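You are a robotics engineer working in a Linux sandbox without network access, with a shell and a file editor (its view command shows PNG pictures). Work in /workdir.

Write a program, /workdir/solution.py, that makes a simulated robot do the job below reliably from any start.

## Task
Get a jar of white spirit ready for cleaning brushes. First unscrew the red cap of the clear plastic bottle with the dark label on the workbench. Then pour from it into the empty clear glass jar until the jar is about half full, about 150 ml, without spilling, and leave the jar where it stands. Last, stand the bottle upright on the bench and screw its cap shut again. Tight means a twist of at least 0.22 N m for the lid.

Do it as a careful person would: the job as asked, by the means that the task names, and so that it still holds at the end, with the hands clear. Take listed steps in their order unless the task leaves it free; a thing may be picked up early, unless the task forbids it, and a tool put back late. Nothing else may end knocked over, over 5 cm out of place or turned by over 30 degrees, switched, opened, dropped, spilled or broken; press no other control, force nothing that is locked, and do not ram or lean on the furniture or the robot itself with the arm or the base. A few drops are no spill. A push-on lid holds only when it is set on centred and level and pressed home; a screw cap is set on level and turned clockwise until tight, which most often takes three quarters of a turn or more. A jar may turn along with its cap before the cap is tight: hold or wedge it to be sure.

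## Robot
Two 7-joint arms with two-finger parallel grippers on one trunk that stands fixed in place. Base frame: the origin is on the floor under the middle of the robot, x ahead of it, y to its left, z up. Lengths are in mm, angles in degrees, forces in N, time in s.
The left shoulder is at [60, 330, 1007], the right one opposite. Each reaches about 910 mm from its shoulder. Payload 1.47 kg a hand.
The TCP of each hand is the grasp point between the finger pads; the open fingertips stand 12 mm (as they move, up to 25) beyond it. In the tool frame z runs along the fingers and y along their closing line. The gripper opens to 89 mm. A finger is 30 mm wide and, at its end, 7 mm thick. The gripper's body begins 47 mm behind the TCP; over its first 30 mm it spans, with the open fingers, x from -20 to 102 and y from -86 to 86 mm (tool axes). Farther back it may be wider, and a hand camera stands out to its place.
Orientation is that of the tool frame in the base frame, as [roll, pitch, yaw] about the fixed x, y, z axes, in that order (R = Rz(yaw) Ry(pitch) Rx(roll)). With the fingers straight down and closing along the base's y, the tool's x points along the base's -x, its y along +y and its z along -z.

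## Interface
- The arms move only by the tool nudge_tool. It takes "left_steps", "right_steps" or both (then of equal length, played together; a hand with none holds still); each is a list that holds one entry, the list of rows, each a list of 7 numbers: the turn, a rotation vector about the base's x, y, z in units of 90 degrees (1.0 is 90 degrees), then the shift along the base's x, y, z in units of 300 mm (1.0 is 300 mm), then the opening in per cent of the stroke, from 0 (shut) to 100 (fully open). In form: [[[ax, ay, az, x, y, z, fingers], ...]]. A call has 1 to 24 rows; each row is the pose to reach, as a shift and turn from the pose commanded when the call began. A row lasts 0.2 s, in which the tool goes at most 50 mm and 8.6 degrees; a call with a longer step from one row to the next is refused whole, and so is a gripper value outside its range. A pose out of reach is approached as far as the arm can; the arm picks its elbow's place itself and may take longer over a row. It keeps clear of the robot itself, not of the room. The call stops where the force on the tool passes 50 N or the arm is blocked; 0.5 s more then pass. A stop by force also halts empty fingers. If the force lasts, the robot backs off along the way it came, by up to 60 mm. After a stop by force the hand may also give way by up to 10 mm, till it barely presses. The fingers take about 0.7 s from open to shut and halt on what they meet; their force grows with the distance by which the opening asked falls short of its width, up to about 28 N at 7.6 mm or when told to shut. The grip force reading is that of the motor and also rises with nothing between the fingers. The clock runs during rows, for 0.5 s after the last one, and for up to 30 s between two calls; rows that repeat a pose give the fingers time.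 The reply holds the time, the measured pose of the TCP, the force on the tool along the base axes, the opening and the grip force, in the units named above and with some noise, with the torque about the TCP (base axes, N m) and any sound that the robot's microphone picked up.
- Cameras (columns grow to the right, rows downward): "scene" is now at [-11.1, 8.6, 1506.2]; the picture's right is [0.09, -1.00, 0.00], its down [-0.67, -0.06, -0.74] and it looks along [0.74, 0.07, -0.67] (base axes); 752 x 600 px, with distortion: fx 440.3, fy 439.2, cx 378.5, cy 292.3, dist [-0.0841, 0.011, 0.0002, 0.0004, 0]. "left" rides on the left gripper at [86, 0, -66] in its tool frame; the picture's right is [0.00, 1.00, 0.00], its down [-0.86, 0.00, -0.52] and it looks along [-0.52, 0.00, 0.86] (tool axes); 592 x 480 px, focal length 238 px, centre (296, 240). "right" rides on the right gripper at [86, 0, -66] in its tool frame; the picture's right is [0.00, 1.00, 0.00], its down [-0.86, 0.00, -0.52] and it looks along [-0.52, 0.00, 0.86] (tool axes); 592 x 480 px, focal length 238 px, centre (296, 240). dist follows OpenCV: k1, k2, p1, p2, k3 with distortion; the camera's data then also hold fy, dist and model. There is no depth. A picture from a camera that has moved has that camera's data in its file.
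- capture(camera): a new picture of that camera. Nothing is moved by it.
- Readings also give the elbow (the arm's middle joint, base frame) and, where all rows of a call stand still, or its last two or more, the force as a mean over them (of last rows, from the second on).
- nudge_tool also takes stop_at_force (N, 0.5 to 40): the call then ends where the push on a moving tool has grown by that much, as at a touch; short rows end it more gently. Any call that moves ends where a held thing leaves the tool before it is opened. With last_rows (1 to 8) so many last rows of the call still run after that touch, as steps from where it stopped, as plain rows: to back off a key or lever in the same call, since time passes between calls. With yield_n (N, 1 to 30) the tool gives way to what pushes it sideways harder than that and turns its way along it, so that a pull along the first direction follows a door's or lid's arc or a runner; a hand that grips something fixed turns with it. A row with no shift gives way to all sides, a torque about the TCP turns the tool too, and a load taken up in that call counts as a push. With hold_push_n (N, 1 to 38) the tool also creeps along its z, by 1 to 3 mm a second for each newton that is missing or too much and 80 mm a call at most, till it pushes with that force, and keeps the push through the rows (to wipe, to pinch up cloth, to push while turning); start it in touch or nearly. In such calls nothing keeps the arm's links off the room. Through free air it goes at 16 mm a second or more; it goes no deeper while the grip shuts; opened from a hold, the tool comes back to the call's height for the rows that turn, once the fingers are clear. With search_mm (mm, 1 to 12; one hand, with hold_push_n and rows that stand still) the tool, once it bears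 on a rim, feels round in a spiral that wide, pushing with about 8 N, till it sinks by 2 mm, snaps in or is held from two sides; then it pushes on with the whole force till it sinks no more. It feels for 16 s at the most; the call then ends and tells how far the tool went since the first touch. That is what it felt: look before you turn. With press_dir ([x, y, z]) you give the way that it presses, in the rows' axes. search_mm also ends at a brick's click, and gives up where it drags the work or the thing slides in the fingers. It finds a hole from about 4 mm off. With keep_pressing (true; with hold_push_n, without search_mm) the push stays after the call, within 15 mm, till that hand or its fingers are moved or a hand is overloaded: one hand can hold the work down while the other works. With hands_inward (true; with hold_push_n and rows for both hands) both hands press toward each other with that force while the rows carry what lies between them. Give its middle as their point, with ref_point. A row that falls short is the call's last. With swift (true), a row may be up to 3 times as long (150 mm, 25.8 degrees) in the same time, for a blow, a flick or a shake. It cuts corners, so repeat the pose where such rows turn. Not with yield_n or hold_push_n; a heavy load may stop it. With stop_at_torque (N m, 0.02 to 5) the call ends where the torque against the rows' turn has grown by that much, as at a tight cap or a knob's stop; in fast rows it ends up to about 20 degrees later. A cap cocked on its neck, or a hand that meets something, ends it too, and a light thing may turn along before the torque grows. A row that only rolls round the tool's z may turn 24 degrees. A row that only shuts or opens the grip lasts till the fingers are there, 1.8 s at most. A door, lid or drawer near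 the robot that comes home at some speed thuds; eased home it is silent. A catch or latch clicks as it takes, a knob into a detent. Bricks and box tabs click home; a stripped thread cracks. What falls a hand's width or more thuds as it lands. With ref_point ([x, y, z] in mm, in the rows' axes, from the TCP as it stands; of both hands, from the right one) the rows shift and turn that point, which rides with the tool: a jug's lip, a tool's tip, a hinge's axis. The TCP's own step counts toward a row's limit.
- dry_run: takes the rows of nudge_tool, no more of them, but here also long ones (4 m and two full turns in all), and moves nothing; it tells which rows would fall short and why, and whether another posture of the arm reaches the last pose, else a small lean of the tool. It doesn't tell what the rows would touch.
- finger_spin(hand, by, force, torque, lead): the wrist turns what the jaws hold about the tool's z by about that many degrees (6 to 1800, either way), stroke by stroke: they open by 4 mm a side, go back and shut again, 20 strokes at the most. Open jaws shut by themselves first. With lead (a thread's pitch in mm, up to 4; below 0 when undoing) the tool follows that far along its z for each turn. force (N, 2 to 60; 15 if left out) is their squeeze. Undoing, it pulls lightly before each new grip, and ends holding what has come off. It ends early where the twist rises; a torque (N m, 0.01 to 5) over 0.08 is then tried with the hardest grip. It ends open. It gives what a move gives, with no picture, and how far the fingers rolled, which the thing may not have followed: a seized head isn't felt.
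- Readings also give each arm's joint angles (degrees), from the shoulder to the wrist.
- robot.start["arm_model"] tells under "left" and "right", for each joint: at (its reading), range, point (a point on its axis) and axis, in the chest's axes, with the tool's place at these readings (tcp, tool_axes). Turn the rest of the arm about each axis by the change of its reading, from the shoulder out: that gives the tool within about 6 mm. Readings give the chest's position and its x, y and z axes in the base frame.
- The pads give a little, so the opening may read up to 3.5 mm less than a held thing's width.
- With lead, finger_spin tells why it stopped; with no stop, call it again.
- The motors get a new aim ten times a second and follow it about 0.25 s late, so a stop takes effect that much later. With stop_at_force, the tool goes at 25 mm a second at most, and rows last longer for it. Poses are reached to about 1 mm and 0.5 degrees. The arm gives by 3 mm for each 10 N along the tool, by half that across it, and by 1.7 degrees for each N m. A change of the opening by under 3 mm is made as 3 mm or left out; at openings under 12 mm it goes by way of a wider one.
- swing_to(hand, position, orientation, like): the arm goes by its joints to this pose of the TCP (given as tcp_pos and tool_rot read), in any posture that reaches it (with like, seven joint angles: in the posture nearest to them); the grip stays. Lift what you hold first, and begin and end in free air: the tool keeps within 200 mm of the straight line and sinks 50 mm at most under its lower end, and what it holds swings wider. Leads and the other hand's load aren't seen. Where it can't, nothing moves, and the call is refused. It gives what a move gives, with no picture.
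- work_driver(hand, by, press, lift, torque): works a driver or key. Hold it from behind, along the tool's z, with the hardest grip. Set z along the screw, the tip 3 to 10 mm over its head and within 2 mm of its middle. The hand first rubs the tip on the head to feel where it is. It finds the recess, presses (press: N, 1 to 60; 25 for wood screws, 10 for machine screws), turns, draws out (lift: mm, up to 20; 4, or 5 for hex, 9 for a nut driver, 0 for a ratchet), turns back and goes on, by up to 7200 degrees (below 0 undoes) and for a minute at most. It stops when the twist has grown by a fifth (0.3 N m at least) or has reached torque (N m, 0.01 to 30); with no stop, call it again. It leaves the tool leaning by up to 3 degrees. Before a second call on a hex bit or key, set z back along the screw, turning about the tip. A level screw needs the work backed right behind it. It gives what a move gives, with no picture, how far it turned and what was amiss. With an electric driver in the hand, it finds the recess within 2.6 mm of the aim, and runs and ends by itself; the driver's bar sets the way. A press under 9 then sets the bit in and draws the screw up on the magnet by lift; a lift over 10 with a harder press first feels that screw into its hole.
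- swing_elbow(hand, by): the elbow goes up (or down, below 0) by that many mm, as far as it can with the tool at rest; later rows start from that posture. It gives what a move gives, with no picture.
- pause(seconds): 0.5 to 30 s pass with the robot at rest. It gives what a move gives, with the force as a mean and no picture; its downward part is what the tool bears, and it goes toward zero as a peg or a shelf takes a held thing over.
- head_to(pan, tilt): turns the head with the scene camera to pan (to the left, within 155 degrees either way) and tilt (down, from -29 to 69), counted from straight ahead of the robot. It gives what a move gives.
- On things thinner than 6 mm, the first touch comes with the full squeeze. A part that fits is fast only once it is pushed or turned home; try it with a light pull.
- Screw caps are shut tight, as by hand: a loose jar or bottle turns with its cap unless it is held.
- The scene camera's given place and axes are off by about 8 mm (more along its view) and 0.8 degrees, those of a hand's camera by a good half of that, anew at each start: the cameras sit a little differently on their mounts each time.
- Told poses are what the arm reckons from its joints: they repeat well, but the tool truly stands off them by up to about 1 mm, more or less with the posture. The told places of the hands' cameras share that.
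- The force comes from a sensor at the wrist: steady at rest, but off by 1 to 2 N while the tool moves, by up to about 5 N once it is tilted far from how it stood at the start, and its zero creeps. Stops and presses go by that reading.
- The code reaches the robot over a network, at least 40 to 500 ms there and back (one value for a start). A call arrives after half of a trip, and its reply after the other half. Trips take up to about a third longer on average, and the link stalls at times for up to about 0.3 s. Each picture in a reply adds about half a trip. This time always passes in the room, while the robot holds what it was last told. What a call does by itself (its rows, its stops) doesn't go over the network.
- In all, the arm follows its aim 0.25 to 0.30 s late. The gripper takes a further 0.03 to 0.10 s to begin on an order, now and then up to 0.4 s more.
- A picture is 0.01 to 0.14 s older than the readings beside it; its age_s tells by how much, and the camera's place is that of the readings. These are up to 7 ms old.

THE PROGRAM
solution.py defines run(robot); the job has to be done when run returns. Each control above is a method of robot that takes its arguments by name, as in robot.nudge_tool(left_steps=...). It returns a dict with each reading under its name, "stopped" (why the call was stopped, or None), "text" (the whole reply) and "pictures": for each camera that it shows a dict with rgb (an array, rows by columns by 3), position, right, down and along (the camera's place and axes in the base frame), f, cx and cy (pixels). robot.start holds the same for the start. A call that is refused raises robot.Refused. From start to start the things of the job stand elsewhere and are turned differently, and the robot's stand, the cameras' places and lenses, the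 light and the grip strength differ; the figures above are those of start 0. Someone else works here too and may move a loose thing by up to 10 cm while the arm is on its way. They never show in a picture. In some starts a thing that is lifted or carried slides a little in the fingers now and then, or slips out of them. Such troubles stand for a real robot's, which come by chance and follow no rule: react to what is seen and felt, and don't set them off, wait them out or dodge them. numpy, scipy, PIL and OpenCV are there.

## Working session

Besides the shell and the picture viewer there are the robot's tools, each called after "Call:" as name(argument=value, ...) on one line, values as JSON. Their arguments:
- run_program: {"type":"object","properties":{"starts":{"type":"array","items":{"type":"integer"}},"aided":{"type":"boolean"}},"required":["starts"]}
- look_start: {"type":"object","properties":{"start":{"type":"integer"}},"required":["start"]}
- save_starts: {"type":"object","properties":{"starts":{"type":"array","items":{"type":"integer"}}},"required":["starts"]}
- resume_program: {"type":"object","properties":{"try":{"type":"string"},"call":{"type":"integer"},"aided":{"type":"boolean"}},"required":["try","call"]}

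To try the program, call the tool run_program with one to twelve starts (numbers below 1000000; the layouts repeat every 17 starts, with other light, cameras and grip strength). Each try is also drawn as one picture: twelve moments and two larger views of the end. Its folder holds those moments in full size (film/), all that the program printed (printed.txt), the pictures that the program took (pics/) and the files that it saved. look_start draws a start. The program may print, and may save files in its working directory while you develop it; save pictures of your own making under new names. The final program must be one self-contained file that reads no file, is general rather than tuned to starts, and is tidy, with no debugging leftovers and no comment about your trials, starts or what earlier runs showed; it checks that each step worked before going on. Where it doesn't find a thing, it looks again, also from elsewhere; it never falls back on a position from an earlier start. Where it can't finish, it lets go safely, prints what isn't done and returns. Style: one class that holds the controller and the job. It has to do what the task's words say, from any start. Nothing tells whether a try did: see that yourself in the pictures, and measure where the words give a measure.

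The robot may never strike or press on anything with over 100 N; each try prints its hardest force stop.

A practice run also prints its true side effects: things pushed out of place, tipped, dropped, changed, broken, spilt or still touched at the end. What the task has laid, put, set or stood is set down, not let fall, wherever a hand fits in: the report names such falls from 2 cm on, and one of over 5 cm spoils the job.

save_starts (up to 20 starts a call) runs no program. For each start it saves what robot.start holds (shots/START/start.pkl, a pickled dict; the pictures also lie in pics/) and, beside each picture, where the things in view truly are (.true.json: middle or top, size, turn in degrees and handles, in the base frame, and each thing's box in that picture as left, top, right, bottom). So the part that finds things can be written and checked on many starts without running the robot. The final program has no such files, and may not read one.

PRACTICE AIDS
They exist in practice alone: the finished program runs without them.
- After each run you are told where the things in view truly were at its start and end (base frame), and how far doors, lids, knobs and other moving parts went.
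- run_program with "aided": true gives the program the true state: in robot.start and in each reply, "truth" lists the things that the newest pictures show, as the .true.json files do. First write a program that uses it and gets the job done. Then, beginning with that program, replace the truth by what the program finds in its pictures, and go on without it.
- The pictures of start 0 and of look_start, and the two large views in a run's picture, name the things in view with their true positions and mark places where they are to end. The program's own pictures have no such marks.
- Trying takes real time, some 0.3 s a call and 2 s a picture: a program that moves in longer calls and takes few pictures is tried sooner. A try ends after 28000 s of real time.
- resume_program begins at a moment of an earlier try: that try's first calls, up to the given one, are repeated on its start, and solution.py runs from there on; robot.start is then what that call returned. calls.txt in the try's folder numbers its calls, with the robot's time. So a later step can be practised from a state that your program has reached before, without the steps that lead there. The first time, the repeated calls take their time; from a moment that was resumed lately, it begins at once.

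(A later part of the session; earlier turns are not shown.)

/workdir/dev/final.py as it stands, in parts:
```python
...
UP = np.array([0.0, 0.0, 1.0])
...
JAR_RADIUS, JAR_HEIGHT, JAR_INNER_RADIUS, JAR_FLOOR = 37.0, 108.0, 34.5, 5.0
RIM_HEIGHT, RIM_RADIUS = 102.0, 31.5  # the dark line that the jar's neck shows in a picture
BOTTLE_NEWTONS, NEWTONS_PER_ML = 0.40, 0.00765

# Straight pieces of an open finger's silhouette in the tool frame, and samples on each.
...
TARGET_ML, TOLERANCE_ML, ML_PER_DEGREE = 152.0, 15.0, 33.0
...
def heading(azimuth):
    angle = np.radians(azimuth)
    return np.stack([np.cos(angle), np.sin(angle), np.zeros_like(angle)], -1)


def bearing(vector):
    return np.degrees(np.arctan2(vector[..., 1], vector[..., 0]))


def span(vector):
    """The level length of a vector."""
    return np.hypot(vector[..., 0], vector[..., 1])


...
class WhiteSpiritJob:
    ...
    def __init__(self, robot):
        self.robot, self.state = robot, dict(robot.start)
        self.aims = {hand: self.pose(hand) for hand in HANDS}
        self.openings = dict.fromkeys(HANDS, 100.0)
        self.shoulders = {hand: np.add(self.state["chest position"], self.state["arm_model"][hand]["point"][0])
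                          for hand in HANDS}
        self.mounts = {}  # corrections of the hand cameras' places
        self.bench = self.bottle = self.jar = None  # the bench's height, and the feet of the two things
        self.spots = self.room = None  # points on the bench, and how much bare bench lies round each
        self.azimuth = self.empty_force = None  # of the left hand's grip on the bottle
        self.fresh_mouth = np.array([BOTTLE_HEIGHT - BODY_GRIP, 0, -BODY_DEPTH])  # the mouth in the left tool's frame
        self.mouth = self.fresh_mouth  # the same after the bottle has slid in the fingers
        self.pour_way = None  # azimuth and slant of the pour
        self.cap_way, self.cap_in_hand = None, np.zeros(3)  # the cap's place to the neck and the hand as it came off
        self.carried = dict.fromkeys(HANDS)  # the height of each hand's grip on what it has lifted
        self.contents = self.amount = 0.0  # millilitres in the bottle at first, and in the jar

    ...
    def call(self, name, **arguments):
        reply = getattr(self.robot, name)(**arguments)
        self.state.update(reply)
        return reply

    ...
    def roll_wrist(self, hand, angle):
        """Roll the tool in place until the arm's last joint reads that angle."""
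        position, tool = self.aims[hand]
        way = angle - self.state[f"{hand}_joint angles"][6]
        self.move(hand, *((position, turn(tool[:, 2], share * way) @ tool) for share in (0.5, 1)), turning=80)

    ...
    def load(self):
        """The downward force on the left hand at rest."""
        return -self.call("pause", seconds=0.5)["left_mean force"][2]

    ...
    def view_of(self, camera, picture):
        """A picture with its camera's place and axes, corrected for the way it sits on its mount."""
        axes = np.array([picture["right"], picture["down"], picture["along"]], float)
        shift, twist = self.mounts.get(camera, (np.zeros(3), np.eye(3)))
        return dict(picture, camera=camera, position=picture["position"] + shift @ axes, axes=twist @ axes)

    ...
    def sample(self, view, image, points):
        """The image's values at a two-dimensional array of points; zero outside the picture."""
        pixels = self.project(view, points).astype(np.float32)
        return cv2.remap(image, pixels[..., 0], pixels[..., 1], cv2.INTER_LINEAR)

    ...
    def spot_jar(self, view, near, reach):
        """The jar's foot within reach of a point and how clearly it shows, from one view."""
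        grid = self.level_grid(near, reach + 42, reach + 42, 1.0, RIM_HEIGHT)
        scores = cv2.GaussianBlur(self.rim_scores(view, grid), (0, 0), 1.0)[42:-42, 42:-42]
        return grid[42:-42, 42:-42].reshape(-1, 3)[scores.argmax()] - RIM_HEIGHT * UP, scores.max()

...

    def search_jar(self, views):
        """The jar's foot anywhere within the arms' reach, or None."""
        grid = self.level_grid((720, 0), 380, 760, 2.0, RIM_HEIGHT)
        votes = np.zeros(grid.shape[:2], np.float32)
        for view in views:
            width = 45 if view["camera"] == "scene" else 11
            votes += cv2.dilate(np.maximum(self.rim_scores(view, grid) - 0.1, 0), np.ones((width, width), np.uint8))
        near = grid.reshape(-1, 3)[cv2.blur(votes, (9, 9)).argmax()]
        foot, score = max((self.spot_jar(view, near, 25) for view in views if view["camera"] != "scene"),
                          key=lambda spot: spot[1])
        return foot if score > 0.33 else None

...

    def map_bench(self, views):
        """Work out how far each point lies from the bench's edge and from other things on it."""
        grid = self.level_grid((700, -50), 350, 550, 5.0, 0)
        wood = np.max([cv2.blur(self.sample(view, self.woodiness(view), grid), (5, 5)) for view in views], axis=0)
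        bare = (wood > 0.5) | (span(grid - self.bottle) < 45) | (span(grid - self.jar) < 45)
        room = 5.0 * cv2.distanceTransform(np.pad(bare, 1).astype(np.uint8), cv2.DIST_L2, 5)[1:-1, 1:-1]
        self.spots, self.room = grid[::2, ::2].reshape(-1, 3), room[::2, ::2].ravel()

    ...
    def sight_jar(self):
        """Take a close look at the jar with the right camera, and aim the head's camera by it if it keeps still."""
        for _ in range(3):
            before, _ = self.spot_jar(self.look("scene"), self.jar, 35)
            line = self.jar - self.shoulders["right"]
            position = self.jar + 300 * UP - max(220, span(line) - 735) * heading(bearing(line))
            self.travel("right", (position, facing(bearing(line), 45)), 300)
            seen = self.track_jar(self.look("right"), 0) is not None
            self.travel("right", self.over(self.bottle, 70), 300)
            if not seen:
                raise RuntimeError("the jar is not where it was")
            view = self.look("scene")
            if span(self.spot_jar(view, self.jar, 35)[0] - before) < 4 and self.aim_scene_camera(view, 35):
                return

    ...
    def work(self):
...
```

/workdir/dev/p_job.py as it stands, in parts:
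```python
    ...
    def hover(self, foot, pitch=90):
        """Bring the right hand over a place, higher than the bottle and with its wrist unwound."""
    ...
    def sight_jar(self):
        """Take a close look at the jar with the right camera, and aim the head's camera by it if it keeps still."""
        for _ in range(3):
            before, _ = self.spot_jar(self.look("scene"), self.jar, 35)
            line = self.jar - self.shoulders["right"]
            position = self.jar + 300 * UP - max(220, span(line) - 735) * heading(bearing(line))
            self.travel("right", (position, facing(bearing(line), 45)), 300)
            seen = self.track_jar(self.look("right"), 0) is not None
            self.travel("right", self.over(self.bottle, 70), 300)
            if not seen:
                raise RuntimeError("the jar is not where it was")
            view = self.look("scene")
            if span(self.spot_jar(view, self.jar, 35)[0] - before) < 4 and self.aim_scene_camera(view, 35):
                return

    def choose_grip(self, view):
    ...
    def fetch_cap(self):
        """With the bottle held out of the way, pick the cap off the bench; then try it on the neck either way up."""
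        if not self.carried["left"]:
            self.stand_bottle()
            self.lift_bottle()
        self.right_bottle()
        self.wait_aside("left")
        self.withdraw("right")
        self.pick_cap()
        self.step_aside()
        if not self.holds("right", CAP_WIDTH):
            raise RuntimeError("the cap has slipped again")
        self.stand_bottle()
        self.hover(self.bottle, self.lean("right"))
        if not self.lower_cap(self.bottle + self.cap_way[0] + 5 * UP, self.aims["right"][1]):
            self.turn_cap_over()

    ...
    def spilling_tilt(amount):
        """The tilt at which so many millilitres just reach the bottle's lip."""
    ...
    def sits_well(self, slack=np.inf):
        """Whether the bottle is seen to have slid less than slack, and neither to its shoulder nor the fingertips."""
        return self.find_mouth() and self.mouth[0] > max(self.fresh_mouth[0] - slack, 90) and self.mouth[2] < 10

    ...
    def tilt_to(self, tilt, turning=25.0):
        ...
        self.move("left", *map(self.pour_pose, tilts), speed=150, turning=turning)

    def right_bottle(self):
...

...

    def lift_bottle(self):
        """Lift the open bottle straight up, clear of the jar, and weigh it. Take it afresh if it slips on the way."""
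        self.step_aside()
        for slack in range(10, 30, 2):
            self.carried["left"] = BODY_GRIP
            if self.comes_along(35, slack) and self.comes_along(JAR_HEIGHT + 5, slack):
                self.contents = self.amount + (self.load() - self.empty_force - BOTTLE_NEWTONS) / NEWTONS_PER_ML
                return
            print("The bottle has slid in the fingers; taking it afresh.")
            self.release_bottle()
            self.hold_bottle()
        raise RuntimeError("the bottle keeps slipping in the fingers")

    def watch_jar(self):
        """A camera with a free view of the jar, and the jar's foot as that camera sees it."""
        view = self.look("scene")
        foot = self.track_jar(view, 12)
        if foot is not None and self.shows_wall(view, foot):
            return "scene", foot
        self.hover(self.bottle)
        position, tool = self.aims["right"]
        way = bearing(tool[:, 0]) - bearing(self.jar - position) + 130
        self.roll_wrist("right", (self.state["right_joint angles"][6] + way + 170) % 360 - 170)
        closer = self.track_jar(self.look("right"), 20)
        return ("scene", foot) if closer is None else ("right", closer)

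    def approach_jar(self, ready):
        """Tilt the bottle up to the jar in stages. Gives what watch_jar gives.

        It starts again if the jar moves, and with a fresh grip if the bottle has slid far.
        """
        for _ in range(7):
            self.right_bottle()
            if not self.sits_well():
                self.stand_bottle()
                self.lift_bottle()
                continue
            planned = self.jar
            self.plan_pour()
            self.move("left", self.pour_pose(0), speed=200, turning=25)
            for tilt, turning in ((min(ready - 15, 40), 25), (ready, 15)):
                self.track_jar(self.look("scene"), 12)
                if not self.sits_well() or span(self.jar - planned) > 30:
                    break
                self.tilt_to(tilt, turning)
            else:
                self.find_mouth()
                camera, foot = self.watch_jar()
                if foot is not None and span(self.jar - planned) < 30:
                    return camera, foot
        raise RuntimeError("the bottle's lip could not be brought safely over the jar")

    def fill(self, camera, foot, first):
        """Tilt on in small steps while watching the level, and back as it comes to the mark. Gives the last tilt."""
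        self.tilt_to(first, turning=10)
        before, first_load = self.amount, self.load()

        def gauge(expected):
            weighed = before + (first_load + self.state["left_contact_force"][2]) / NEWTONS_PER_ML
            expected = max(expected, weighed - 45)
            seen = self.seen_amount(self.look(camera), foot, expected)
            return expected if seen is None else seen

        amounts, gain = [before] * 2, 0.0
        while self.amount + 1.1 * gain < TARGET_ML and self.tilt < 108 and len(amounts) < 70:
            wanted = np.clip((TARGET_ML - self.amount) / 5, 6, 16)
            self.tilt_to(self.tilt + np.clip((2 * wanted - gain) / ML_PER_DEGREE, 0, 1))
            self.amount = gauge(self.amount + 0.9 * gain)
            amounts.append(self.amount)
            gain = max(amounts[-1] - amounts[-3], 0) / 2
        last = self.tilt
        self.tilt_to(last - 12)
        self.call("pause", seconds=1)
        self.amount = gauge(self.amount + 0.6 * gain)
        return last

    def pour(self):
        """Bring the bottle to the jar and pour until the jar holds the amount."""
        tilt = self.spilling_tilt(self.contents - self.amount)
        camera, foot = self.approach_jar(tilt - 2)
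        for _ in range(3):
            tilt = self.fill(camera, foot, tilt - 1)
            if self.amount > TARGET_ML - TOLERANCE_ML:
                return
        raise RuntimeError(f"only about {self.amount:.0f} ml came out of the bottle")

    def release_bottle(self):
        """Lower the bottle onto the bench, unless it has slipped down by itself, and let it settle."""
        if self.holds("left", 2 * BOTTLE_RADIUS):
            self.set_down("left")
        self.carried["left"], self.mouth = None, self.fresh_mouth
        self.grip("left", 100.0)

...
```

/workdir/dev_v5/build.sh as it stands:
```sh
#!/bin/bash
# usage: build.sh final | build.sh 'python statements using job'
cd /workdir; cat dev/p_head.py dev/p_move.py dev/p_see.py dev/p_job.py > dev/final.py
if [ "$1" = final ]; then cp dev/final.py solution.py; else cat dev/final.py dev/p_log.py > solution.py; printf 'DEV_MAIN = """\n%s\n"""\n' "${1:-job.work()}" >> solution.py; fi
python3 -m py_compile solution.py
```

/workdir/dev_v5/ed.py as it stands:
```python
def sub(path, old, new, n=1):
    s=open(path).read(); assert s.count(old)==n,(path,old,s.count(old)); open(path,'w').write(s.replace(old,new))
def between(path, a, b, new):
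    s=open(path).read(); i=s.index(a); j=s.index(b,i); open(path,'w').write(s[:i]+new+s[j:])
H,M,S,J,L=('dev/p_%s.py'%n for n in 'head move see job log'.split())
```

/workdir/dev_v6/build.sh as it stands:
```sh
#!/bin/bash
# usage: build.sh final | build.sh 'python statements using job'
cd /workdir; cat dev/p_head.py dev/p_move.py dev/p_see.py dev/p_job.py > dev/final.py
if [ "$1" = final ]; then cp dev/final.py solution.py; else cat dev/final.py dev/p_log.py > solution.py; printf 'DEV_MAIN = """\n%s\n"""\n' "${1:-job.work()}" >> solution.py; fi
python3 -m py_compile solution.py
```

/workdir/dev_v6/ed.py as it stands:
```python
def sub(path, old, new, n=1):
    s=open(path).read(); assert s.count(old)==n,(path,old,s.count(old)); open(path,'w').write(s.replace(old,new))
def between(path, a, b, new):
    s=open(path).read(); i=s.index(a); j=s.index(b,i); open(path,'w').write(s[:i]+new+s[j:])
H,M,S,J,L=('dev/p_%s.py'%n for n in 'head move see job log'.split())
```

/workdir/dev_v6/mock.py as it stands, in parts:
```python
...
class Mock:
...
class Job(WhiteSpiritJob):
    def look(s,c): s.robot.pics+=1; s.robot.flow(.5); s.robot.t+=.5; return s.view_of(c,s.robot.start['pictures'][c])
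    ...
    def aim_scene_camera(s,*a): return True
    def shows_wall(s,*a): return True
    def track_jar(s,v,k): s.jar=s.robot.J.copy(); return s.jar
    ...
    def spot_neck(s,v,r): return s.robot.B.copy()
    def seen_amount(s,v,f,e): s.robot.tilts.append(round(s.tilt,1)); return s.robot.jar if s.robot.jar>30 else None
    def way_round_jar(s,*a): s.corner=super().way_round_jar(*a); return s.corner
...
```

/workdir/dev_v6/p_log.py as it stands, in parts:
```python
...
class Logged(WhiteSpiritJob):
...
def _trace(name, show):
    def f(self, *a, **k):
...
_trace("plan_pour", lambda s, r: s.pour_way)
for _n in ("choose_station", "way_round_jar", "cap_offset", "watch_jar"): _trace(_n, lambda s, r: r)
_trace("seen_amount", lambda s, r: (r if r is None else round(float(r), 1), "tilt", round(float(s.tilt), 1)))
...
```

```bash
cd /workdir; cp -r dev dev_v7; cat > /tmp/e.py <<'E'
import sys; sys.path.insert(0,'dev')
from ed import *
sub(H,'''RIM_HEIGHT, RIM_RADIUS = 102.0, 31.5  # the dark line that the jar's neck shows in a picture
''','''RIM_HEIGHT, RIM_RADIUS = 102.0, 31.5  # the dark line that the jar's neck shows in a picture
UPPER_RIM_HEIGHT = 103.0  # the upper one of the two lines into which it splits in a flat view
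''')
between(S,'    def seen_amount(','    def map_bench(','''    def near_side(self, view, foot, radius, heights):
        """The logarithm of the brightness along arcs on the jar's near side, one row for each height."""
        light = np.log(cv2.GaussianBlur(view["rgb"][..., 0].astype(np.float32), (0, 0), 0.6) + 10)
        arc = radius * heading(bearing(view["position"] - foot) + np.arange(-40, 41, 5))
        return self.sample(view, light, foot + arc + heights[:, None, None] * UP)

    def settle_foot(self, view, foot):
        """Set the jar's foot right by the uppermost line that its neck shows in a flat view."""
        heights = RIM_HEIGHT + np.arange(-5, 13, 0.5)
        below, on, above = (self.near_side(view, foot, RIM_RADIUS, heights + gap) for gap in (-2, 0, 2))
        dark = np.clip((below + above) / 2 - on, -0.1, 0.1).mean(1)
        lines = heights[dark > max(0.4 * dark.max(), 0.015)]
        return foot + (lines[lines > lines[-1] - 2.6].mean() - UPPER_RIM_HEIGHT) * UP if len(lines) else foot

    def seen_amount(self, view, foot, expected):
        """The millilitres in the jar, from the dark near edge of the liquid's surface, or None.

        The farther an edge lies from the expected amount, the clearer it has to be.
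        """
        levels = np.arange(JAR_FLOOR + 3, 82, 0.5)
        amounts = (levels - JAR_FLOOR) * np.pi * JAR_INNER_RADIUS ** 2 / 1000
        below, above = (self.near_side(view, foot, JAR_INNER_RADIUS, levels + gap) for gap in (-2, 2))
        contrast = np.clip(below - above, -0.1, 0.12).mean(1)
        scores = contrast - 0.0005 * np.maximum(np.abs(amounts - expected) - 15, 0)
        best = scores.argmax()
        if scores[best] < 0.04:
            return None
        edge = np.maximum(contrast - 0.6 * contrast[best], 0) * (np.abs(levels - levels[best]) < 4)
        return np.average(amounts, weights=edge)

''')
sub(S,'''    def search_jar(self, views):''','''    def check_jar(self, slack=12):
        """A view by the head's camera, aimed first if the jar was hidden so far, and what track_jar makes of it."""
        view = self.look("scene")
        if not self.scene_aimed:
            self.scene_aimed = self.aim_scene_camera(view, 45)
            view = self.view_of("scene", view)
        return view, self.track_jar(view, slack)

    def search_jar(self, views):''')
sub(M,'''        self.mounts = {}  # corrections of the hand cameras' places
''','''        self.mounts = {}  # corrections of the cameras' places
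        self.scene_aimed = False  # whether the head's camera has been aimed by a close look at the jar
''')
sub(J,'''            before, _ = self.spot_jar(self.look("scene"), self.jar, 35)
''','''            before, clearness = self.spot_jar(self.look("scene"), self.jar, 35)
''')
sub(J,'''            if span(self.spot_jar(view, self.jar, 35)[0] - before) < 4 and self.aim_scene_camera(view, 35):
                return
''','''            still = span(self.spot_jar(view, self.jar, 35)[0] - before) < 4
            self.scene_aimed = still and self.aim_scene_camera(view, 35)
            if self.scene_aimed or clearness < 0.3:
                return
''')
sub(J,'''                self.contents = self.amount + (self.load() - self.empty_force - BOTTLE_NEWTONS) / NEWTONS_PER_ML
''','''                self.contents = self.amount + self.weigh()
''')
sub(J,'''    def lift_bottle(self):''','''    def weigh(self):
        """Roughly the millilitres in the bottle, while it is held upright."""
        return (self.load() - self.empty_force - BOTTLE_NEWTONS) / NEWTONS_PER_ML

    def lift_bottle(self):''')
between(J,'    def watch_jar(','    def approach_jar(','''    def watch_jar(self):
        """A free view of the jar, by the head's camera or else the right hand's, and the jar's foot in that view."""
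        view, foot = self.check_jar()
        if foot is not None and self.shows_wall(view, foot):
            return view, foot
        self.hover(self.bottle)
        position, tool = self.aims["right"]
        way = bearing(tool[:, 0]) - bearing(self.jar - position) + 130
        self.roll_wrist("right", (self.state["right_joint angles"][6] + way + 170) % 360 - 170)
        flat_view = self.look("right")
        flat_foot = self.track_jar(flat_view, 30)
        view, foot = self.check_jar()
        return (view, foot) if flat_foot is None else (flat_view, self.settle_foot(flat_view, flat_foot))

''')
sub(J,'''        """Tilt the bottle up to the jar in stages. Gives what watch_jar gives.
''','''        """Tilt the bottle up to the jar in stages. Gives a camera that sees the jar, and where it sees its foot.
''')
sub(J,'''                self.track_jar(self.look("scene"), 12)
                if not self.sits_well()''','''                self.check_jar()
                if not self.sits_well()''')
sub(J,'''                camera, foot = self.watch_jar()
                if foot is not None and span(self.jar - planned) < 30:
                    return camera, foot
''','''                view, foot = self.watch_jar()
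                if foot is not None and span(self.jar - planned) < 30:
                    return view["camera"], foot
''')
between(J,'    def fill(','    def release_bottle(','''    def fill(self, camera, foot, first):
        """Tilt on in small steps while watching the level, and back as it comes to the mark. Gives the last tilt.

        It also tilts back if the liquid must be running and its level is not seen.
        """
        self.tilt_to(first, turning=10)
        first_load = self.load()
        amounts, gain, unseen = [self.amount] * 2, 0.0, 0
        while self.amount + 1.1 * gain < TARGET_ML and unseen < 2 and self.tilt < 108 and len(amounts) < 70:
            wanted = np.clip((TARGET_ML - self.amount) / 5, 6, 16)
            self.tilt_to(self.tilt + np.clip((2 * wanted - gain) / ML_PER_DEGREE, 0, 1))
            weighed = amounts[0] + (first_load + self.state["left_contact_force"][2]) / NEWTONS_PER_ML
            expected = max(self.amount + 0.9 * gain, weighed - WEIGHING_ERROR_ML)
            seen = self.seen_amount(self.look(camera), foot, expected)
            unseen = unseen + 1 if seen is None and expected > 25 else 0
            self.amount = seen or self.amount + 0.9 * gain
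            amounts.append(self.amount)
            gain = max(amounts[-1] - amounts[-3], 0) / 2
        last = self.tilt
        self.tilt_to(last - 12)
        self.call("pause", seconds=1)
        self.amount += gain
        return last

    def measure_amount(self):
        """Right the bottle, away from the jar, and see how much the jar holds; failing that, go by the weight."""
        self.right_bottle()
        weighed = self.contents - self.weigh()
        view, foot = self.watch_jar()
        for expected in () if foot is None else (self.amount, weighed):
            seen = self.seen_amount(view, foot, expected)
            if seen is not None:
                self.amount = seen
                return
        self.amount = max(self.amount, weighed)

    def pour(self):
        """Bring the bottle to the jar and pour, again if need be, until the jar is seen to hold the amount."""
        tilt = onset = self.spilling_tilt(self.contents - self.amount)
        for _ in range(5):
            camera, foot = self.approach_jar(onset - 2)
            tilt = self.fill(camera, foot, tilt - 1)
            self.measure_amount()
            if self.amount > TARGET_ML - TOLERANCE_ML:
                return
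        raise RuntimeError(f"only about {self.amount:.0f} ml came out of the bottle")

''')
sub(J,'''        self.right_bottle()
        self.track_jar(self.look("scene"), 25)
''','''        self.right_bottle()
        self.check_jar(25)
''')
sub(H,'''BOTTLE_NEWTONS, NEWTONS_PER_ML = 0.40, 0.00765
''','''BOTTLE_NEWTONS, NEWTONS_PER_ML, WEIGHING_ERROR_ML = 0.40, 0.00765, 55.0
''')
sub(L,'''for _n in ("choose_station", "way_round_jar", "cap_offset", "watch_jar"): _trace(_n, lambda s, r: r)''','''for _n in ("choose_station", "way_round_jar", "cap_offset"): _trace(_n, lambda s, r: r)
_trace("watch_jar", lambda s, r: (r[0]["camera"], r[1]))
_trace("measure_amount", lambda s, r: round(float(s.amount), 1))
_trace("weigh", lambda s, r: round(float(r)))''')
E
python3 /tmp/e.py; grep -n 'self.grip("left", 100.0)' dev/p_job.py; dev/build.sh; python3 dev/mock.py | cut -c1-200
```

```text
610:        self.grip("left", 100.0)
627:        self.grip("left", 100.0)
The job is done. The jar holds about 144 ml.
0 [ 841. -271.] J [646.   0.] W [ 650. -230.  780.] via [ 650. -230.  780.] az -38 jar 144 tight low 34 near 155 t 242 79 44
The job is done. The jar holds about 144 ml.
1 [780.  -5.] J [725. 244.] W [ 620. -120.  780.] via [ 620. -120.  780.] az -39 jar 144 tight low 34 near 180 t 243 79 44
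The job is done. The jar holds about 144 ml.
2 [ 701. -103.] J [664. 284.] W [ 620. -120.  780.] via [ 620. -120.  780.] az -39 jar 144 tight low 34 near 314 t 242 79 44
The job is done. The jar holds about 144 ml.
3 [ 675. -343.] J [715. 193.] W [ 610. -270.  780.] via [ 610. -270.  780.] az -47 jar 144 tight low 34 near 400 t 244 79 44
The job is done. The jar holds about 144 ml.
4 [817.  28.] J [658.  14.] W [ 650. -230.  780.] via [ 650. -230.  780.] az -44 jar 144 tight low 34 near 51 t 243 79 44
The job is done. The jar holds about 144 ml.
5 [639.  54.] J [547. 304.] W [ 620. -120.  780.] via [ 620. -120.  780.] az -39 jar 144 tight low 34 near 191 t 244 79 44
The job is done. The jar holds about 144 ml.
6 [812.   2.] J [671. 130.] W [ 630. -150.  780.] via [ 630. -150.  780.] az -40 jar 144 tight low 34 near 114 t 243 79 44
The job is done. The jar holds about 144 ml.
7 [731.  24.] J [778. 324.] W [ 620. -120.  780.] via [ 620. -120.  780.] az -39 jar 144 tight low 34 near 229 t 244 79 44
The job is done. The jar holds about 144 ml.
8 [ 593. -193.] J [765. 191.] W [ 593. -193.  780.] via None az -44 jar 144 tight low 34 near 346 t 227 70 41
The job is done. The jar holds about 144 ml.
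9 [ 643. -203.] J [596.  41.] W [ 643. -203.  780.] via None az -30 jar 144 tight low 34 near 173 t 225 70 41
The job is done. The jar holds about 144 ml.
10 [755. -96.] J [624. 236.] W [ 650. -220.  780.] via [ 650. -220.  780.] az -43 jar 144 tight low 34 near 282 t 244 79 44
The job is done. The jar holds about 144 ml.
11 [ 614. -298.] J [709.  26.] W [ 614. -298.  780.] via None az -49 jar 144 tight low 34 near 263 t 227 70 41
The job is done. The jar holds about 144 ml.
12 [ 587. -164.] J [641. 259.] W [ 587. -164.  780.] via None az -43 jar 144 tight low 34 near 351 t 227 70 41
The job is done. The jar holds about 144 ml.
13 [ 689. -144.] J [746. 174.] W [ 630. -150.  780.] via [ 630. -150.  780.] az -40 jar 144 tight low 34 near 248 t 241 79 44
The job is done. The jar holds about 144 ml.
14 [ 596. -332.] J [726. 216.] W [ 570. -300.  780.] via [ 570. -300.  780.] az -51 jar 144 tight low 34 near 464 t 245 79 44
The job is done. The jar holds about 144 ml.
15 [ 680. -238.] J [552. -50.] W [ 570. -290.  780.] via [ 570. -290.  780.] az -39 jar 144 tight low 34 near 150 t 241 79 44
The job is done. The jar holds about 144 ml.
16 [ 655. -219.] J [621. -13.] W [ 655. -219.  780.] via None az -31 jar 144 tight low 34 near 134 t 225 70 41
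[85.4, 86.4, 87.3, 88.3, 89.3, 89.7, 90.0, 90.5, 90.9, 91.2, 91.3, 91.3, 91.3, 91.4, 0.0]
```

```bash
cd /workdir; cat > /tmp/e.py <<'E'
import sys; sys.path.insert(0,'dev')
from ed import *
between(J,'    def measure_amount(','    def release_bottle(','''    def measure_amount(self):
        """Right the bottle, away from the jar, and see how much the jar holds; failing that, go by the weight."""
        self.right_bottle()
        weighed = self.contents - self.weigh()
        view, foot = self.watch_jar()
        seen = foot is not None and (self.seen_amount(view, foot, self.amount) or self.seen_amount(view, foot, weighed))
        self.amount = seen or max(self.amount, weighed)

    def pour(self):
        """Bring the bottle to the jar and pour, again if need be, until the jar is seen to hold the amount."""
        tilt = onset = self.spilling_tilt(self.contents - self.amount)
        for _ in range(5):
            if self.amount < TARGET_ML - TOLERANCE_ML:
                camera, foot = self.approach_jar(onset - 2)
                tilt = self.fill(camera, foot, tilt - 1)
                self.measure_amount()
        if abs(self.amount - TARGET_ML) > 2 * TOLERANCE_ML:
            raise RuntimeError(f"the jar holds about {self.amount:.0f} ml")

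''')
E
python3 /tmp/e.py; dev/build.sh; python3 dev/mock.py | grep -c "job is done"; awk 'length>120' dev/final.py
cat > /tmp/m2.py <<'E'
import sys; sys.path.insert(0,'dev')
from mock import *
class Blind(Job):
    def seen_amount(s,v,f,e): return None
class BlindPour(Job):
    def seen_amount(s,v,f,e): return s.robot.jar if s.tilt<5 and s.robot.jar>30 else None
class Biased(Job):
    def seen_amount(s,v,f,e): return (s.robot.jar+(30 if s.tilt>5 else 0)) if s.robot.jar>30 else None
for C in (Blind,BlindPour,Biased):
    m=Mock(8); j=C(m); f=j.fill
    def g(*a): r=f(*a); print('  round',round(m.jar),round(j.amount),round(r,1)); return r
    j.fill=g; j.work(); print(C.__name__,round(m.jar))
E
python3 /tmp/m2.py
```

```text
17
  round 132 0 93.1
  round 174 132 92.9
The job is done. The jar holds about 174 ml.
Blind 174
  round 132 0 93.1
  round 174 132 92.9
The job is done. The jar holds about 174 ml.
BlindPour 174
  round 120 157 90.7
  round 125 172 90.1
  round 125 171 89.4
  round 125 170 88.8
  round 125 170 88.1
The job is done. The jar holds about 125 ml.
Biased 125
```

```bash
cd /workdir; python3 - <<'E'
import sys; sys.path.insert(0,'dev')
from ed import *
sub(J,'''        for _ in range(5):
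            if self.amount < TARGET_ML''','''        for _ in range(3):
            if self.amount < TARGET_ML''')
E
dev/build.sh; python3 dev/mock.py | grep -c "job is done"
```

```text
17
```

Call:
run_program(starts=[201,5,24,218,22,209,216,206], aided=true)

```text
start 201: the program ran to its end; ended at 265 s after 132 calls; force stops 0; side effects: none; picture: runs/031_start201/film.png
truly, at the start (base frame, mm): white spirit bottle middle [596.0, -332.0, 901.0], turned -94.0 degrees; brush jar middle [726.0, 216.0, 834.0], turned 141.0 degrees; lid middle [596.0, -332.0, 1015.0], turned -94.0 degrees
truly, at the end (base frame, mm): white spirit bottle middle [566.0, -299.0, 901.0], turned -96.0 degrees; brush jar middle [726.0, 216.0, 834.0], turned 141.0 degrees; lid middle [566.0, -299.0, 1016.0], turned -18.0 degrees
 w=72.8/51.7 q=[-40, 8, 48, 92, -6, 83, 4]
#126 [2s] t=250.3 capture right TRUE bottle=[567, -300, 902]/1 sh jar=[726, 216, 834]/0 lid=[569, -301, 1016]/1
    cap_height 1.1450151196251
#127 [4s] t=252.3 nudge_tool right p=[565.3, -302.4, 1079.9] F=[0.07, 0.16, -0.68] w=72.8/51.7 q=[-40, 8, 47, 92, -6, 83, 4]
#128 [4s] t=253.6 nudge_tool right p=[565.3, -302.3, 1079.8] F=[-0.1, 0.3, -0.7] w=72.8/51.7 q=[-39, 8, 46, 92, -6, 83, 20]
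#129 [8s] t=256.4 nudge_tool right p=[519.6, -280.5, 1190.1] F=[-1.5, 1.2, -1.3] w=72.8/88.3 q=[-32, -33, 24, 123, 37, 55, -40]
#130 [4s] t=257.9 nudge_tool left p=[570.3, -302.6, 909.7] F=[-0.07, 0.64, 1.64] w=88.7/88.3 q=[79, 87, -63, 74, 14, -48, 55]
#131 [3s] t=259.4 nudge_tool left p=[523.2, -244.4, 909.4] F=[0.1, 1.0, 1.3] w=88.7/88.3 q=[89, 81, -60, 98, 13, -61, 55]
#132 [13s] t=264.9 nudge_tool left p=[680.2, 399.9, 1189.7] F=[2.2, 1.8, 0.3] w=88.7/88.3 q=[55, 34, -89, 122, -33, -58, 58]
The job is done. The jar holds about 154 ml.
real end 21:28:01

start 5: the program ran to its end; ended at 549 s after 248 calls; force stops 0; side effects: white spirit/cap on the floor; white spirit/cap was dropped, not set down; picture: runs/031_start5/film.png
truly, at the start (base frame, mm): white spirit bottle middle [639.0, 54.0, 901.0], turned 22.0 degrees; brush jar middle [547.0, 304.0, 834.0], turned 7.0 degrees; lid middle [639.0, 54.0, 1015.0], turned 22.0 degrees
truly, at the end (base frame, mm): white spirit bottle middle [606.0, -125.0, 901.0], turned 7.0 degrees; brush jar middle [547.0, 304.0, 834.0], turned 7.0 degrees
): the force on the tool changed by as much as was asked
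#242 [4s] t=536.4 nudge_tool left p=[605.7, -125.9, 920.4] F=[0.71, 0.26, 1.62] w=88.7/88.7 q=[54, 56, -17, 105, 6, -68, 11]
#243 [3s] t=537.7 nudge_tool right p=[669.2, -301.0, 1081.2] F=[0.23, 0.07, -0.25] w=88.7/88.7 q=[-83, 24, 94, 113, -46, 34, 31]
#244 [3s] t=539.1 nudge_tool right p=[669.5, -301.7, 1080.8] F=[0.0, 0.3, 0.0] w=88.7/88.7 q=[-82, 26, 94, 112, -49, 36, 22]
#245 [5s] t=541.5 nudge_tool right p=[518.9, -281.4, 1189.4] F=[0.1, 0.2, 0.2] w=88.7/88.7 q=[-109, 50, 136, 122, -43, 58, 17]
#246 [3s] t=542.9 nudge_tool left p=[606.0, -125.6, 920.3] F=[0.67, 0.36, 1.47] w=88.7/88.7 q=[53, 56, -17, 105, 6, -68, 11]
#247 [3s] t=544.6 nudge_tool left p=[546.7, -79.3, 920.1] F=[0.7, 0.1, 1.8] w=88.7/88.7 q=[55, 49, -16, 122, 6, -79, 11]
#248 [9s] t=549.1 nudge_tool left p=[679.8, 400.5, 1190.1] F=[1.5, 0.7, 2.0] w=88.7/88.7 q=[29, 8, -46, 127, -23, -47, 22]
The job is not done. The jar holds about 146 ml.
real end 21:42:05

start 24: the program ran to its end; ended at 356 s after 181 calls; force stops 0; side effects: white spirit/cap on the floor; picture: runs/031_start24/film.png
truly, at the start (base frame, mm): white spirit bottle middle [731.0, 24.0, 901.0], turned -36.0 degrees; brush jar middle [778.0, 324.0, 834.0], turned 140.0 degrees; lid middle [731.0, 24.0, 1015.0], turned -36.0 degrees
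truly, at the end (base frame, mm): white spirit bottle middle [680.0, 400.0, 901.0], turned -15.0 degrees; brush jar middle [778.0, 324.0, 834.0], turned 140.0 degrees
left p=[679.5, 400.2, 1055.5] F=[-0.5, 0.5, -1.6] w=72.8/88.8 q=[33, 36, -55, 130, -14, -71, 35]
#176 [18s] t=342.1 nudge_tool left p=[679.4, 399.9, 989.5] F=[-0.7, 0.6, -1.6] w=72.8/88.8 q=[21, 42, -39, 128, -9, -78, 27]
#177 [17s] t=348.0 nudge_tool left p=[679.4, 400.4, 922.3] F=[-0.4, 0.6, -1.7] w=72.8/88.8 q=[12, 51, -27, 124, -5, -84, 22]
#178 [5s] t=350.0 nudge_tool left p=[679.3, 400.3, 915.8] F=[-0.7, 0.3, 1.0] w=72.8/88.8 q=[12, 52, -27, 123, -5, -84, 22] STOP: stopped in row 5 (left hand): the force on the tool changed by as much as was asked
#179 [4s] t=351.7 nudge_tool left p=[679.3, 400.3, 915.7] F=[-0.63, 0.48, 0.73] w=88.8/88.8 q=[12, 52, -27, 123, -5, -84, 22]
#180 [4s] t=353.5 nudge_tool left p=[604.4, 399.5, 915.0] F=[-0.3, 0.6, 0.5] w=88.8/88.8 q=[9, 47, -24, 138, -7, -95, 17]
#181 [6s] t=356.2 nudge_tool left p=[680.0, 400.2, 1189.9] F=[-0.6, 0.9, 0.6] w=88.8/88.8 q=[14, 6, -30, 127, -22, -46, 19]
The job is not done. The jar holds about 147 ml.
real end 21:32:15

start 218: the program ran to its end; ended at 237 s after 133 calls; force stops 0; side effects: none; picture: runs/031_start218/film.png
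truly, at the start (base frame, mm): white spirit bottle middle [596.0, -332.0, 901.0], turned -94.0 degrees; brush jar middle [726.0, 216.0, 834.0], turned 141.0 degrees
truly, at the end (base frame, mm): white spirit bottle middle [570.0, -300.0, 901.0], turned -92.0 degrees; brush jar middle [726.0, 216.0, 834.0], turned 141.0 degrees; lid middle [570.0, -300.0, 1016.0], turned -17.0 degrees
.7/54.3 q=[-40, 9, 48, 90, -7, 83, 5]
#127 [2s] t=223.4 capture right TRUE bottle=[570, -299, 902]/0 sh jar=[726, 216, 834]/0 lid=[570, -299, 1016]/0
    cap_height 1.4125354942475497
#128 [3s] t=225.0 nudge_tool right p=[570.9, -298.4, 1080.9] F=[-0.07, 0.18, -0.16] w=73.7/54.3 q=[-40, 9, 48, 90, -7, 83, 5]
#129 [3s] t=226.2 nudge_tool right p=[570.9, -298.6, 1080.6] F=[0.0, 0.3, -0.2] w=73.7/54.3 q=[-38, 9, 46, 90, -7, 83, 20]
#130 [7s] t=228.8 nudge_tool right p=[519.6, -280.4, 1189.9] F=[0.2, 0.2, -0.3] w=73.7/88.4 q=[-33, -33, 25, 123, 37, 55, -40]
#131 [3s] t=230.2 nudge_tool left p=[572.7, -302.2, 910.7] F=[-0.12, 0.33, -0.6] w=88.9/88.4 q=[79, 88, -64, 73, 14, -48, 56]
#132 [3s] t=231.6 nudge_tool left p=[525.3, -244.3, 910.9] F=[-0.1, 0.0, -0.4] w=88.9/88.4 q=[90, 82, -62, 98, 12, -61, 57]
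#133 [11s] t=236.8 nudge_tool left p=[679.2, 400.7, 1189.5] F=[0.7, 0.2, -0.1] w=88.9/88.4 q=[55, 36, -90, 122, -33, -59, 59]
The job is done. The jar holds about 161 ml.
real end 21:25:16

start 22: the program ran to its end; ended at 230 s after 128 calls; force stops 0; side effects: none; picture: runs/031_start22/film.png
truly, at the start (base frame, mm): white spirit bottle middle [639.0, 54.0, 901.0], turned 22.0 degrees; brush jar middle [547.0, 304.0, 834.0], turned 7.0 degrees; lid middle [639.0, 54.0, 1015.0], turned 22.0 degrees
truly, at the end (base frame, mm): white spirit bottle middle [609.0, -109.0, 901.0], turned 6.0 degrees; brush jar middle [547.0, 304.0, 834.0], turned 7.0 degrees; lid middle [609.0, -109.0, 1016.0], turned 87.0 degrees
2.8/54.4 q=[4, 28, 27, 64, -12, 91, 6]
#122 [2s] t=218.2 capture right TRUE bottle=[609, -109, 902]/0 sh jar=[547, 304, 834]/0 lid=[609, -109, 1016]/0
    cap_height 2.3675779080070924
#123 [3s] t=219.6 nudge_tool right p=[610.2, -109.0, 1080.8] F=[0.01, -0.01, -0.6] w=72.8/54.4 q=[4, 28, 27, 64, -12, 91, 6]
#124 [3s] t=220.7 nudge_tool right p=[610.3, -109.0, 1080.4] F=[0.1, -0.1, -0.4] w=72.8/54.4 q=[6, 28, 25, 64, -11, 91, 19]
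#125 [7s] t=223.2 nudge_tool right p=[519.8, -280.4, 1190.1] F=[-0.4, -1.1, -0.5] w=72.8/88.8 q=[-8, -30, 8, 124, 22, 49, -30]
#126 [3s] t=224.6 nudge_tool left p=[612.3, -111.0, 910.5] F=[-0.25, -0.81, 0.39] w=88.8/88.8 q=[54, 58, -21, 105, 4, -69, 16]
#127 [3s] t=225.9 nudge_tool left p=[553.3, -64.8, 910.8] F=[0.0, -0.9, 0.5] w=88.8/88.8 q=[56, 51, -21, 123, 4, -80, 15]
#128 [10s] t=230.2 nudge_tool left p=[679.4, 400.4, 1189.6] F=[-0.4, -0.5, 0.0] w=88.8/88.8 q=[34, 9, -51, 127, -24, -47, 24]
The job is done. The jar holds about 147 ml.
real end 21:23:31

start 209: the program ran to its end; ended at 234 s after 128 calls; force stops 0; side effects: none; picture: runs/031_start209/film.png
truly, at the start (base frame, mm): white spirit bottle middle [639.0, 54.0, 901.0], turned 22.0 degrees; brush jar middle [547.0, 304.0, 834.0], turned 7.0 degrees; lid middle [639.0, 54.0, 1015.0], turned 22.0 degrees
truly, at the end (base frame, mm): white spirit bottle middle [618.0, -113.0, 901.0], turned 8.0 degrees; brush jar middle [547.0, 304.0, 834.0], turned 7.0 degrees; lid middle [618.0, -113.0, 1016.0], turned 84.0 degrees
=73.3/54.4 q=[4, 29, 27, 62, -13, 91, 6]
#122 [2s] t=221.6 capture right TRUE bottle=[618, -113, 902]/0 sh jar=[547, 304, 834]/0 lid=[619, -113, 1016]/0
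    cap_height 1.9659256144623214
#123 [3s] t=223.3 nudge_tool right p=[616.8, -112.9, 1080.3] F=[-0.13, -0.43, 0.36] w=73.3/54.4 q=[4, 29, 27, 62, -13, 91, 7]
#124 [3s] t=224.5 nudge_tool right p=[616.8, -112.9, 1080.3] F=[-0.2, -0.6, 0.4] w=73.3/54.4 q=[5, 28, 25, 62, -12, 91, 20]
#125 [6s] t=227.1 nudge_tool right p=[519.5, -280.0, 1190.5] F=[-0.4, 0.3, 0.2] w=73.3/88.3 q=[-9, -30, 8, 124, 23, 49, -30]
#126 [3s] t=228.5 nudge_tool left p=[620.1, -114.7, 909.9] F=[2.41, -2.15, -1.56] w=88.3/88.3 q=[51, 58, -17, 103, 3, -69, 13]
#127 [3s] t=229.9 nudge_tool left p=[562.0, -68.6, 910.8] F=[2.2, -2.1, -1.7] w=88.3/88.3 q=[52, 51, -16, 120, 3, -79, 12]
#128 [9s] t=234.4 nudge_tool left p=[680.2, 401.2, 1189.9] F=[2.2, -2.7, 0.5] w=88.3/88.3 q=[29, 8, -46, 127, -23, -46, 23]
The job is done. The jar holds about 143 ml.
real end 21:25:03

start 216: the program ran to its end; ended at 200 s after 129 calls; force stops 0; side effects: none; picture: runs/031_start216/film.png
truly, at the start (base frame, mm): white spirit bottle middle [587.0, -164.0, 901.0], turned -155.0 degrees; brush jar middle [641.0, 259.0, 834.0], turned -128.0 degrees; lid middle [587.0, -164.0, 1015.0], turned -155.0 degrees
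truly, at the end (base frame, mm): white spirit bottle middle [592.0, -162.0, 901.0], turned -148.0 degrees; brush jar middle [641.0, 259.0, 834.0], turned -128.0 degrees; lid middle [592.0, -162.0, 1016.0], turned -87.0 degrees
53.9 q=[-10, 20, 36, 77, -12, 87, 7]
#123 [2s] t=189.2 capture right TRUE bottle=[592, -162, 902]/0 sh jar=[641, 259, 834]/0 lid=[592, -162, 1016]/0
    cap_height 1.4155171018019246
#124 [3s] t=190.3 nudge_tool right p=[591.8, -163.6, 1080.4] F=[-0.15, 0.21, -0.05] w=72.8/53.9 q=[-10, 20, 36, 77, -12, 87, 7]
#125 [3s] t=191.3 nudge_tool right p=[591.7, -163.6, 1080.5] F=[-0.1, 0.2, -0.1] w=72.8/53.9 q=[-9, 20, 34, 77, -11, 87, 20]
#126 [7s] t=193.5 nudge_tool right p=[519.9, -280.2, 1190.1] F=[1.2, 1.4, 0.4] w=72.8/88.9 q=[-18, -30, 14, 124, 28, 51, -34]
#127 [3s] t=194.7 nudge_tool left p=[595.4, -165.6, 911.2] F=[0.39, -0.4, 0.18] w=88.9/88.9 q=[66, 64, -33, 99, 6, -66, 27]
#128 [3s] t=196.1 nudge_tool left p=[540.8, -114.5, 911.0] F=[0.3, -0.6, 0.4] w=88.9/88.9 q=[69, 57, -33, 118, 6, -77, 26]
#129 [10s] t=200.5 nudge_tool left p=[680.6, 401.0, 1189.6] F=[-0.1, -1.1, 0.3] w=88.9/88.9 q=[45, 13, -66, 126, -27, -49, 32]
The job is done. The jar holds about 152 ml.
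real end 21:21:38

start 206: the program ran to its end; ended at 269 s after 154 calls; force stops 0; side effects: none; picture: runs/031_start206/film.png
truly, at the start (base frame, mm): white spirit bottle middle [701.0, -103.0, 901.0], turned 5.0 degrees; brush jar middle [664.0, 284.0, 834.0], turned -129.0 degrees; lid middle [701.0, -103.0, 1015.0], turned 5.0 degrees
truly, at the end (base frame, mm): white spirit bottle middle [619.0, -124.0, 901.0], turned 6.0 degrees; brush jar middle [664.0, 284.0, 834.0], turned -129.0 degrees; lid middle [619.0, -124.0, 1016.0], turned 81.0 degrees
w=72.8/54.2 q=[1, 28, 29, 63, -13, 92, 7]
#148 [2s] t=256.0 capture right TRUE bottle=[619, -124, 902]/0 sh jar=[664, 284, 834]/0 lid=[619, -124, 1016]/0
    cap_height 1.5521029909386925
#149 [3s] t=257.7 nudge_tool right p=[617.5, -127.0, 1079.8] F=[0.28, 0.11, 0.12] w=72.8/54.2 q=[1, 28, 29, 63, -13, 92, 7]
#150 [3s] t=258.9 nudge_tool right p=[617.5, -127.5, 1080.1] F=[0.2, 0.2, -0.2] w=72.8/54.2 q=[3, 28, 27, 63, -12, 91, 19]
#151 [7s] t=261.3 nudge_tool right p=[519.2, -280.0, 1189.2] F=[0.3, 0.2, 0.3] w=72.8/88.3 q=[-11, -30, 10, 124, 24, 50, -31]
#152 [4s] t=262.9 nudge_tool left p=[621.8, -127.4, 909.2] F=[0.99, -0.26, -0.7] w=88.7/88.3 q=[66, 66, -38, 101, 9, -66, 31]
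#153 [3s] t=264.5 nudge_tool left p=[563.3, -80.1, 909.9] F=[1.2, -0.2, -0.8] w=88.7/88.3 q=[70, 59, -37, 119, 9, -77, 30]
#154 [10s] t=269.0 nudge_tool left p=[679.8, 400.9, 1189.7] F=[1.5, -1.0, 0.1] w=88.7/88.3 q=[48, 15, -69, 126, -26, -50, 33]
The job is done. The jar holds about 162 ml.
real end 21:29:21
```

```bash
cd /workdir; grep -n "slip\|Trying\|Not done\|left the\|held thing\|sound\|find_cap\|Looking" runs/031_start5/printed.txt runs/031_start24/printed.txt runs/031_start206/printed.txt | cut -c1-330
```

```text
runs/031_start5/printed.txt:211:#140 [185s] t=342.0 finger_spin right p=[615.1, -124.0, 1039.2] F=[0.43, 0.26, 0.08] w=74.5/42.8 q=[17, 24, 5, 74, -2, 82, 84] STOP: it turns too hard, or the strokes slip, at about 0.74 N m {'fingers rolled': -258.0, 'strokes': 7}
runs/031_start5/printed.txt:212:#141 [114s] t=379.5 finger_spin right p=[615.3, -123.8, 1042.7] F=[0.27, 0.04, 0.02] w=74.5/42.8 q=[10, 24, 14, 73, -6, 83, -4] STOP: it turns too hard, or the strokes slip, at about 0.57 N m {'fingers rolled': -253.0, 'strokes': 5}
runs/031_start5/printed.txt:213:Trying again: closing the bottle, as the cap does not come off.
runs/031_start5/printed.txt:248:Not done: fetching the cap, as the cap is not seen on the bench.
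runs/031_start5/printed.txt:252:Trying again: closing the bottle, as the cap is not on the neck.
runs/031_start5/printed.txt:271:Not done: fetching the cap, as the cap is not seen on the bench.
runs/031_start5/printed.txt:275:Trying again: closing the bottle, as the cap is not on the neck.
runs/031_start5/printed.txt:294:Not done: fetching the cap, as the cap is not seen on the bench.
runs/031_start5/printed.txt:298:Trying again: closing the bottle, as the cap is not on the neck.
runs/031_start5/printed.txt:317:Not done: fetching the cap, as the cap is not seen on the bench.
runs/031_start5/printed.txt:321:Not done: closing the bottle, as the cap is not on the neck.
runs/031_start24/printed.txt:178:#114 [6s] t=223.5 nudge_tool right p=[625.3, -184.9, 1080.0] F=[0.4, -0.5, -0.3] w=73.6/0.0 q=[-11, 27, 38, 68, -16, 90, 9] STOP: stopped in row 5 (right hand): the held thing left the tool {'heard': 'thud'}
runs/031_start24/printed.txt:179:The cap has slipped out of the fingers.
runs/031_start24/printed.txt:186:Trying again: closing the bottle, as the cap has slipped.
runs/031_start24/printed.txt:218:    find_cap [324.4 291.1 778.8]
runs/031_start24/printed.txt:221:Not done: fetching the cap, as the cap is not where it was.
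runs/031_start24/printed.txt:226:Trying again: closing the bottle, as the right hand's move ended early: out of reach.
runs/031_start24/printed.txt:230:Not done: fetching the cap, as the right hand's move ended early: out of reach.
runs/031_start24/printed.txt:233:Trying again: closing the bottle, as the right hand's move ended early: out of reach.
runs/031_start24/printed.txt:237:Not done: fetching the cap, as the right hand's move ended early: out of reach.
runs/031_start24/printed.txt:240:Trying again: closing the bottle, as the right hand's move ended early: out of reach.
runs/031_start24/printed.txt:244:Not done: fetching the cap, as the right hand's move ended early: out of reach.
runs/031_start24/printed.txt:247:Not done: closing the bottle, as the right hand's move ended early: out of reach.
runs/031_start24/printed.txt:251:Trying again: standing the bottle, as the right hand's move ended early: out of reach.
runs/031_start24/printed.txt:255:Not done: standing the bottle, as the right hand's move ended early: out of reach.
runs/031_start24/printed.txt:258:Trying again: clearing the right hand, as the right hand's move ended early: out of reach.
runs/031_start24/printed.txt:261:Not done: clearing the right hand, as the right hand's move ended early: out of reach.
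```

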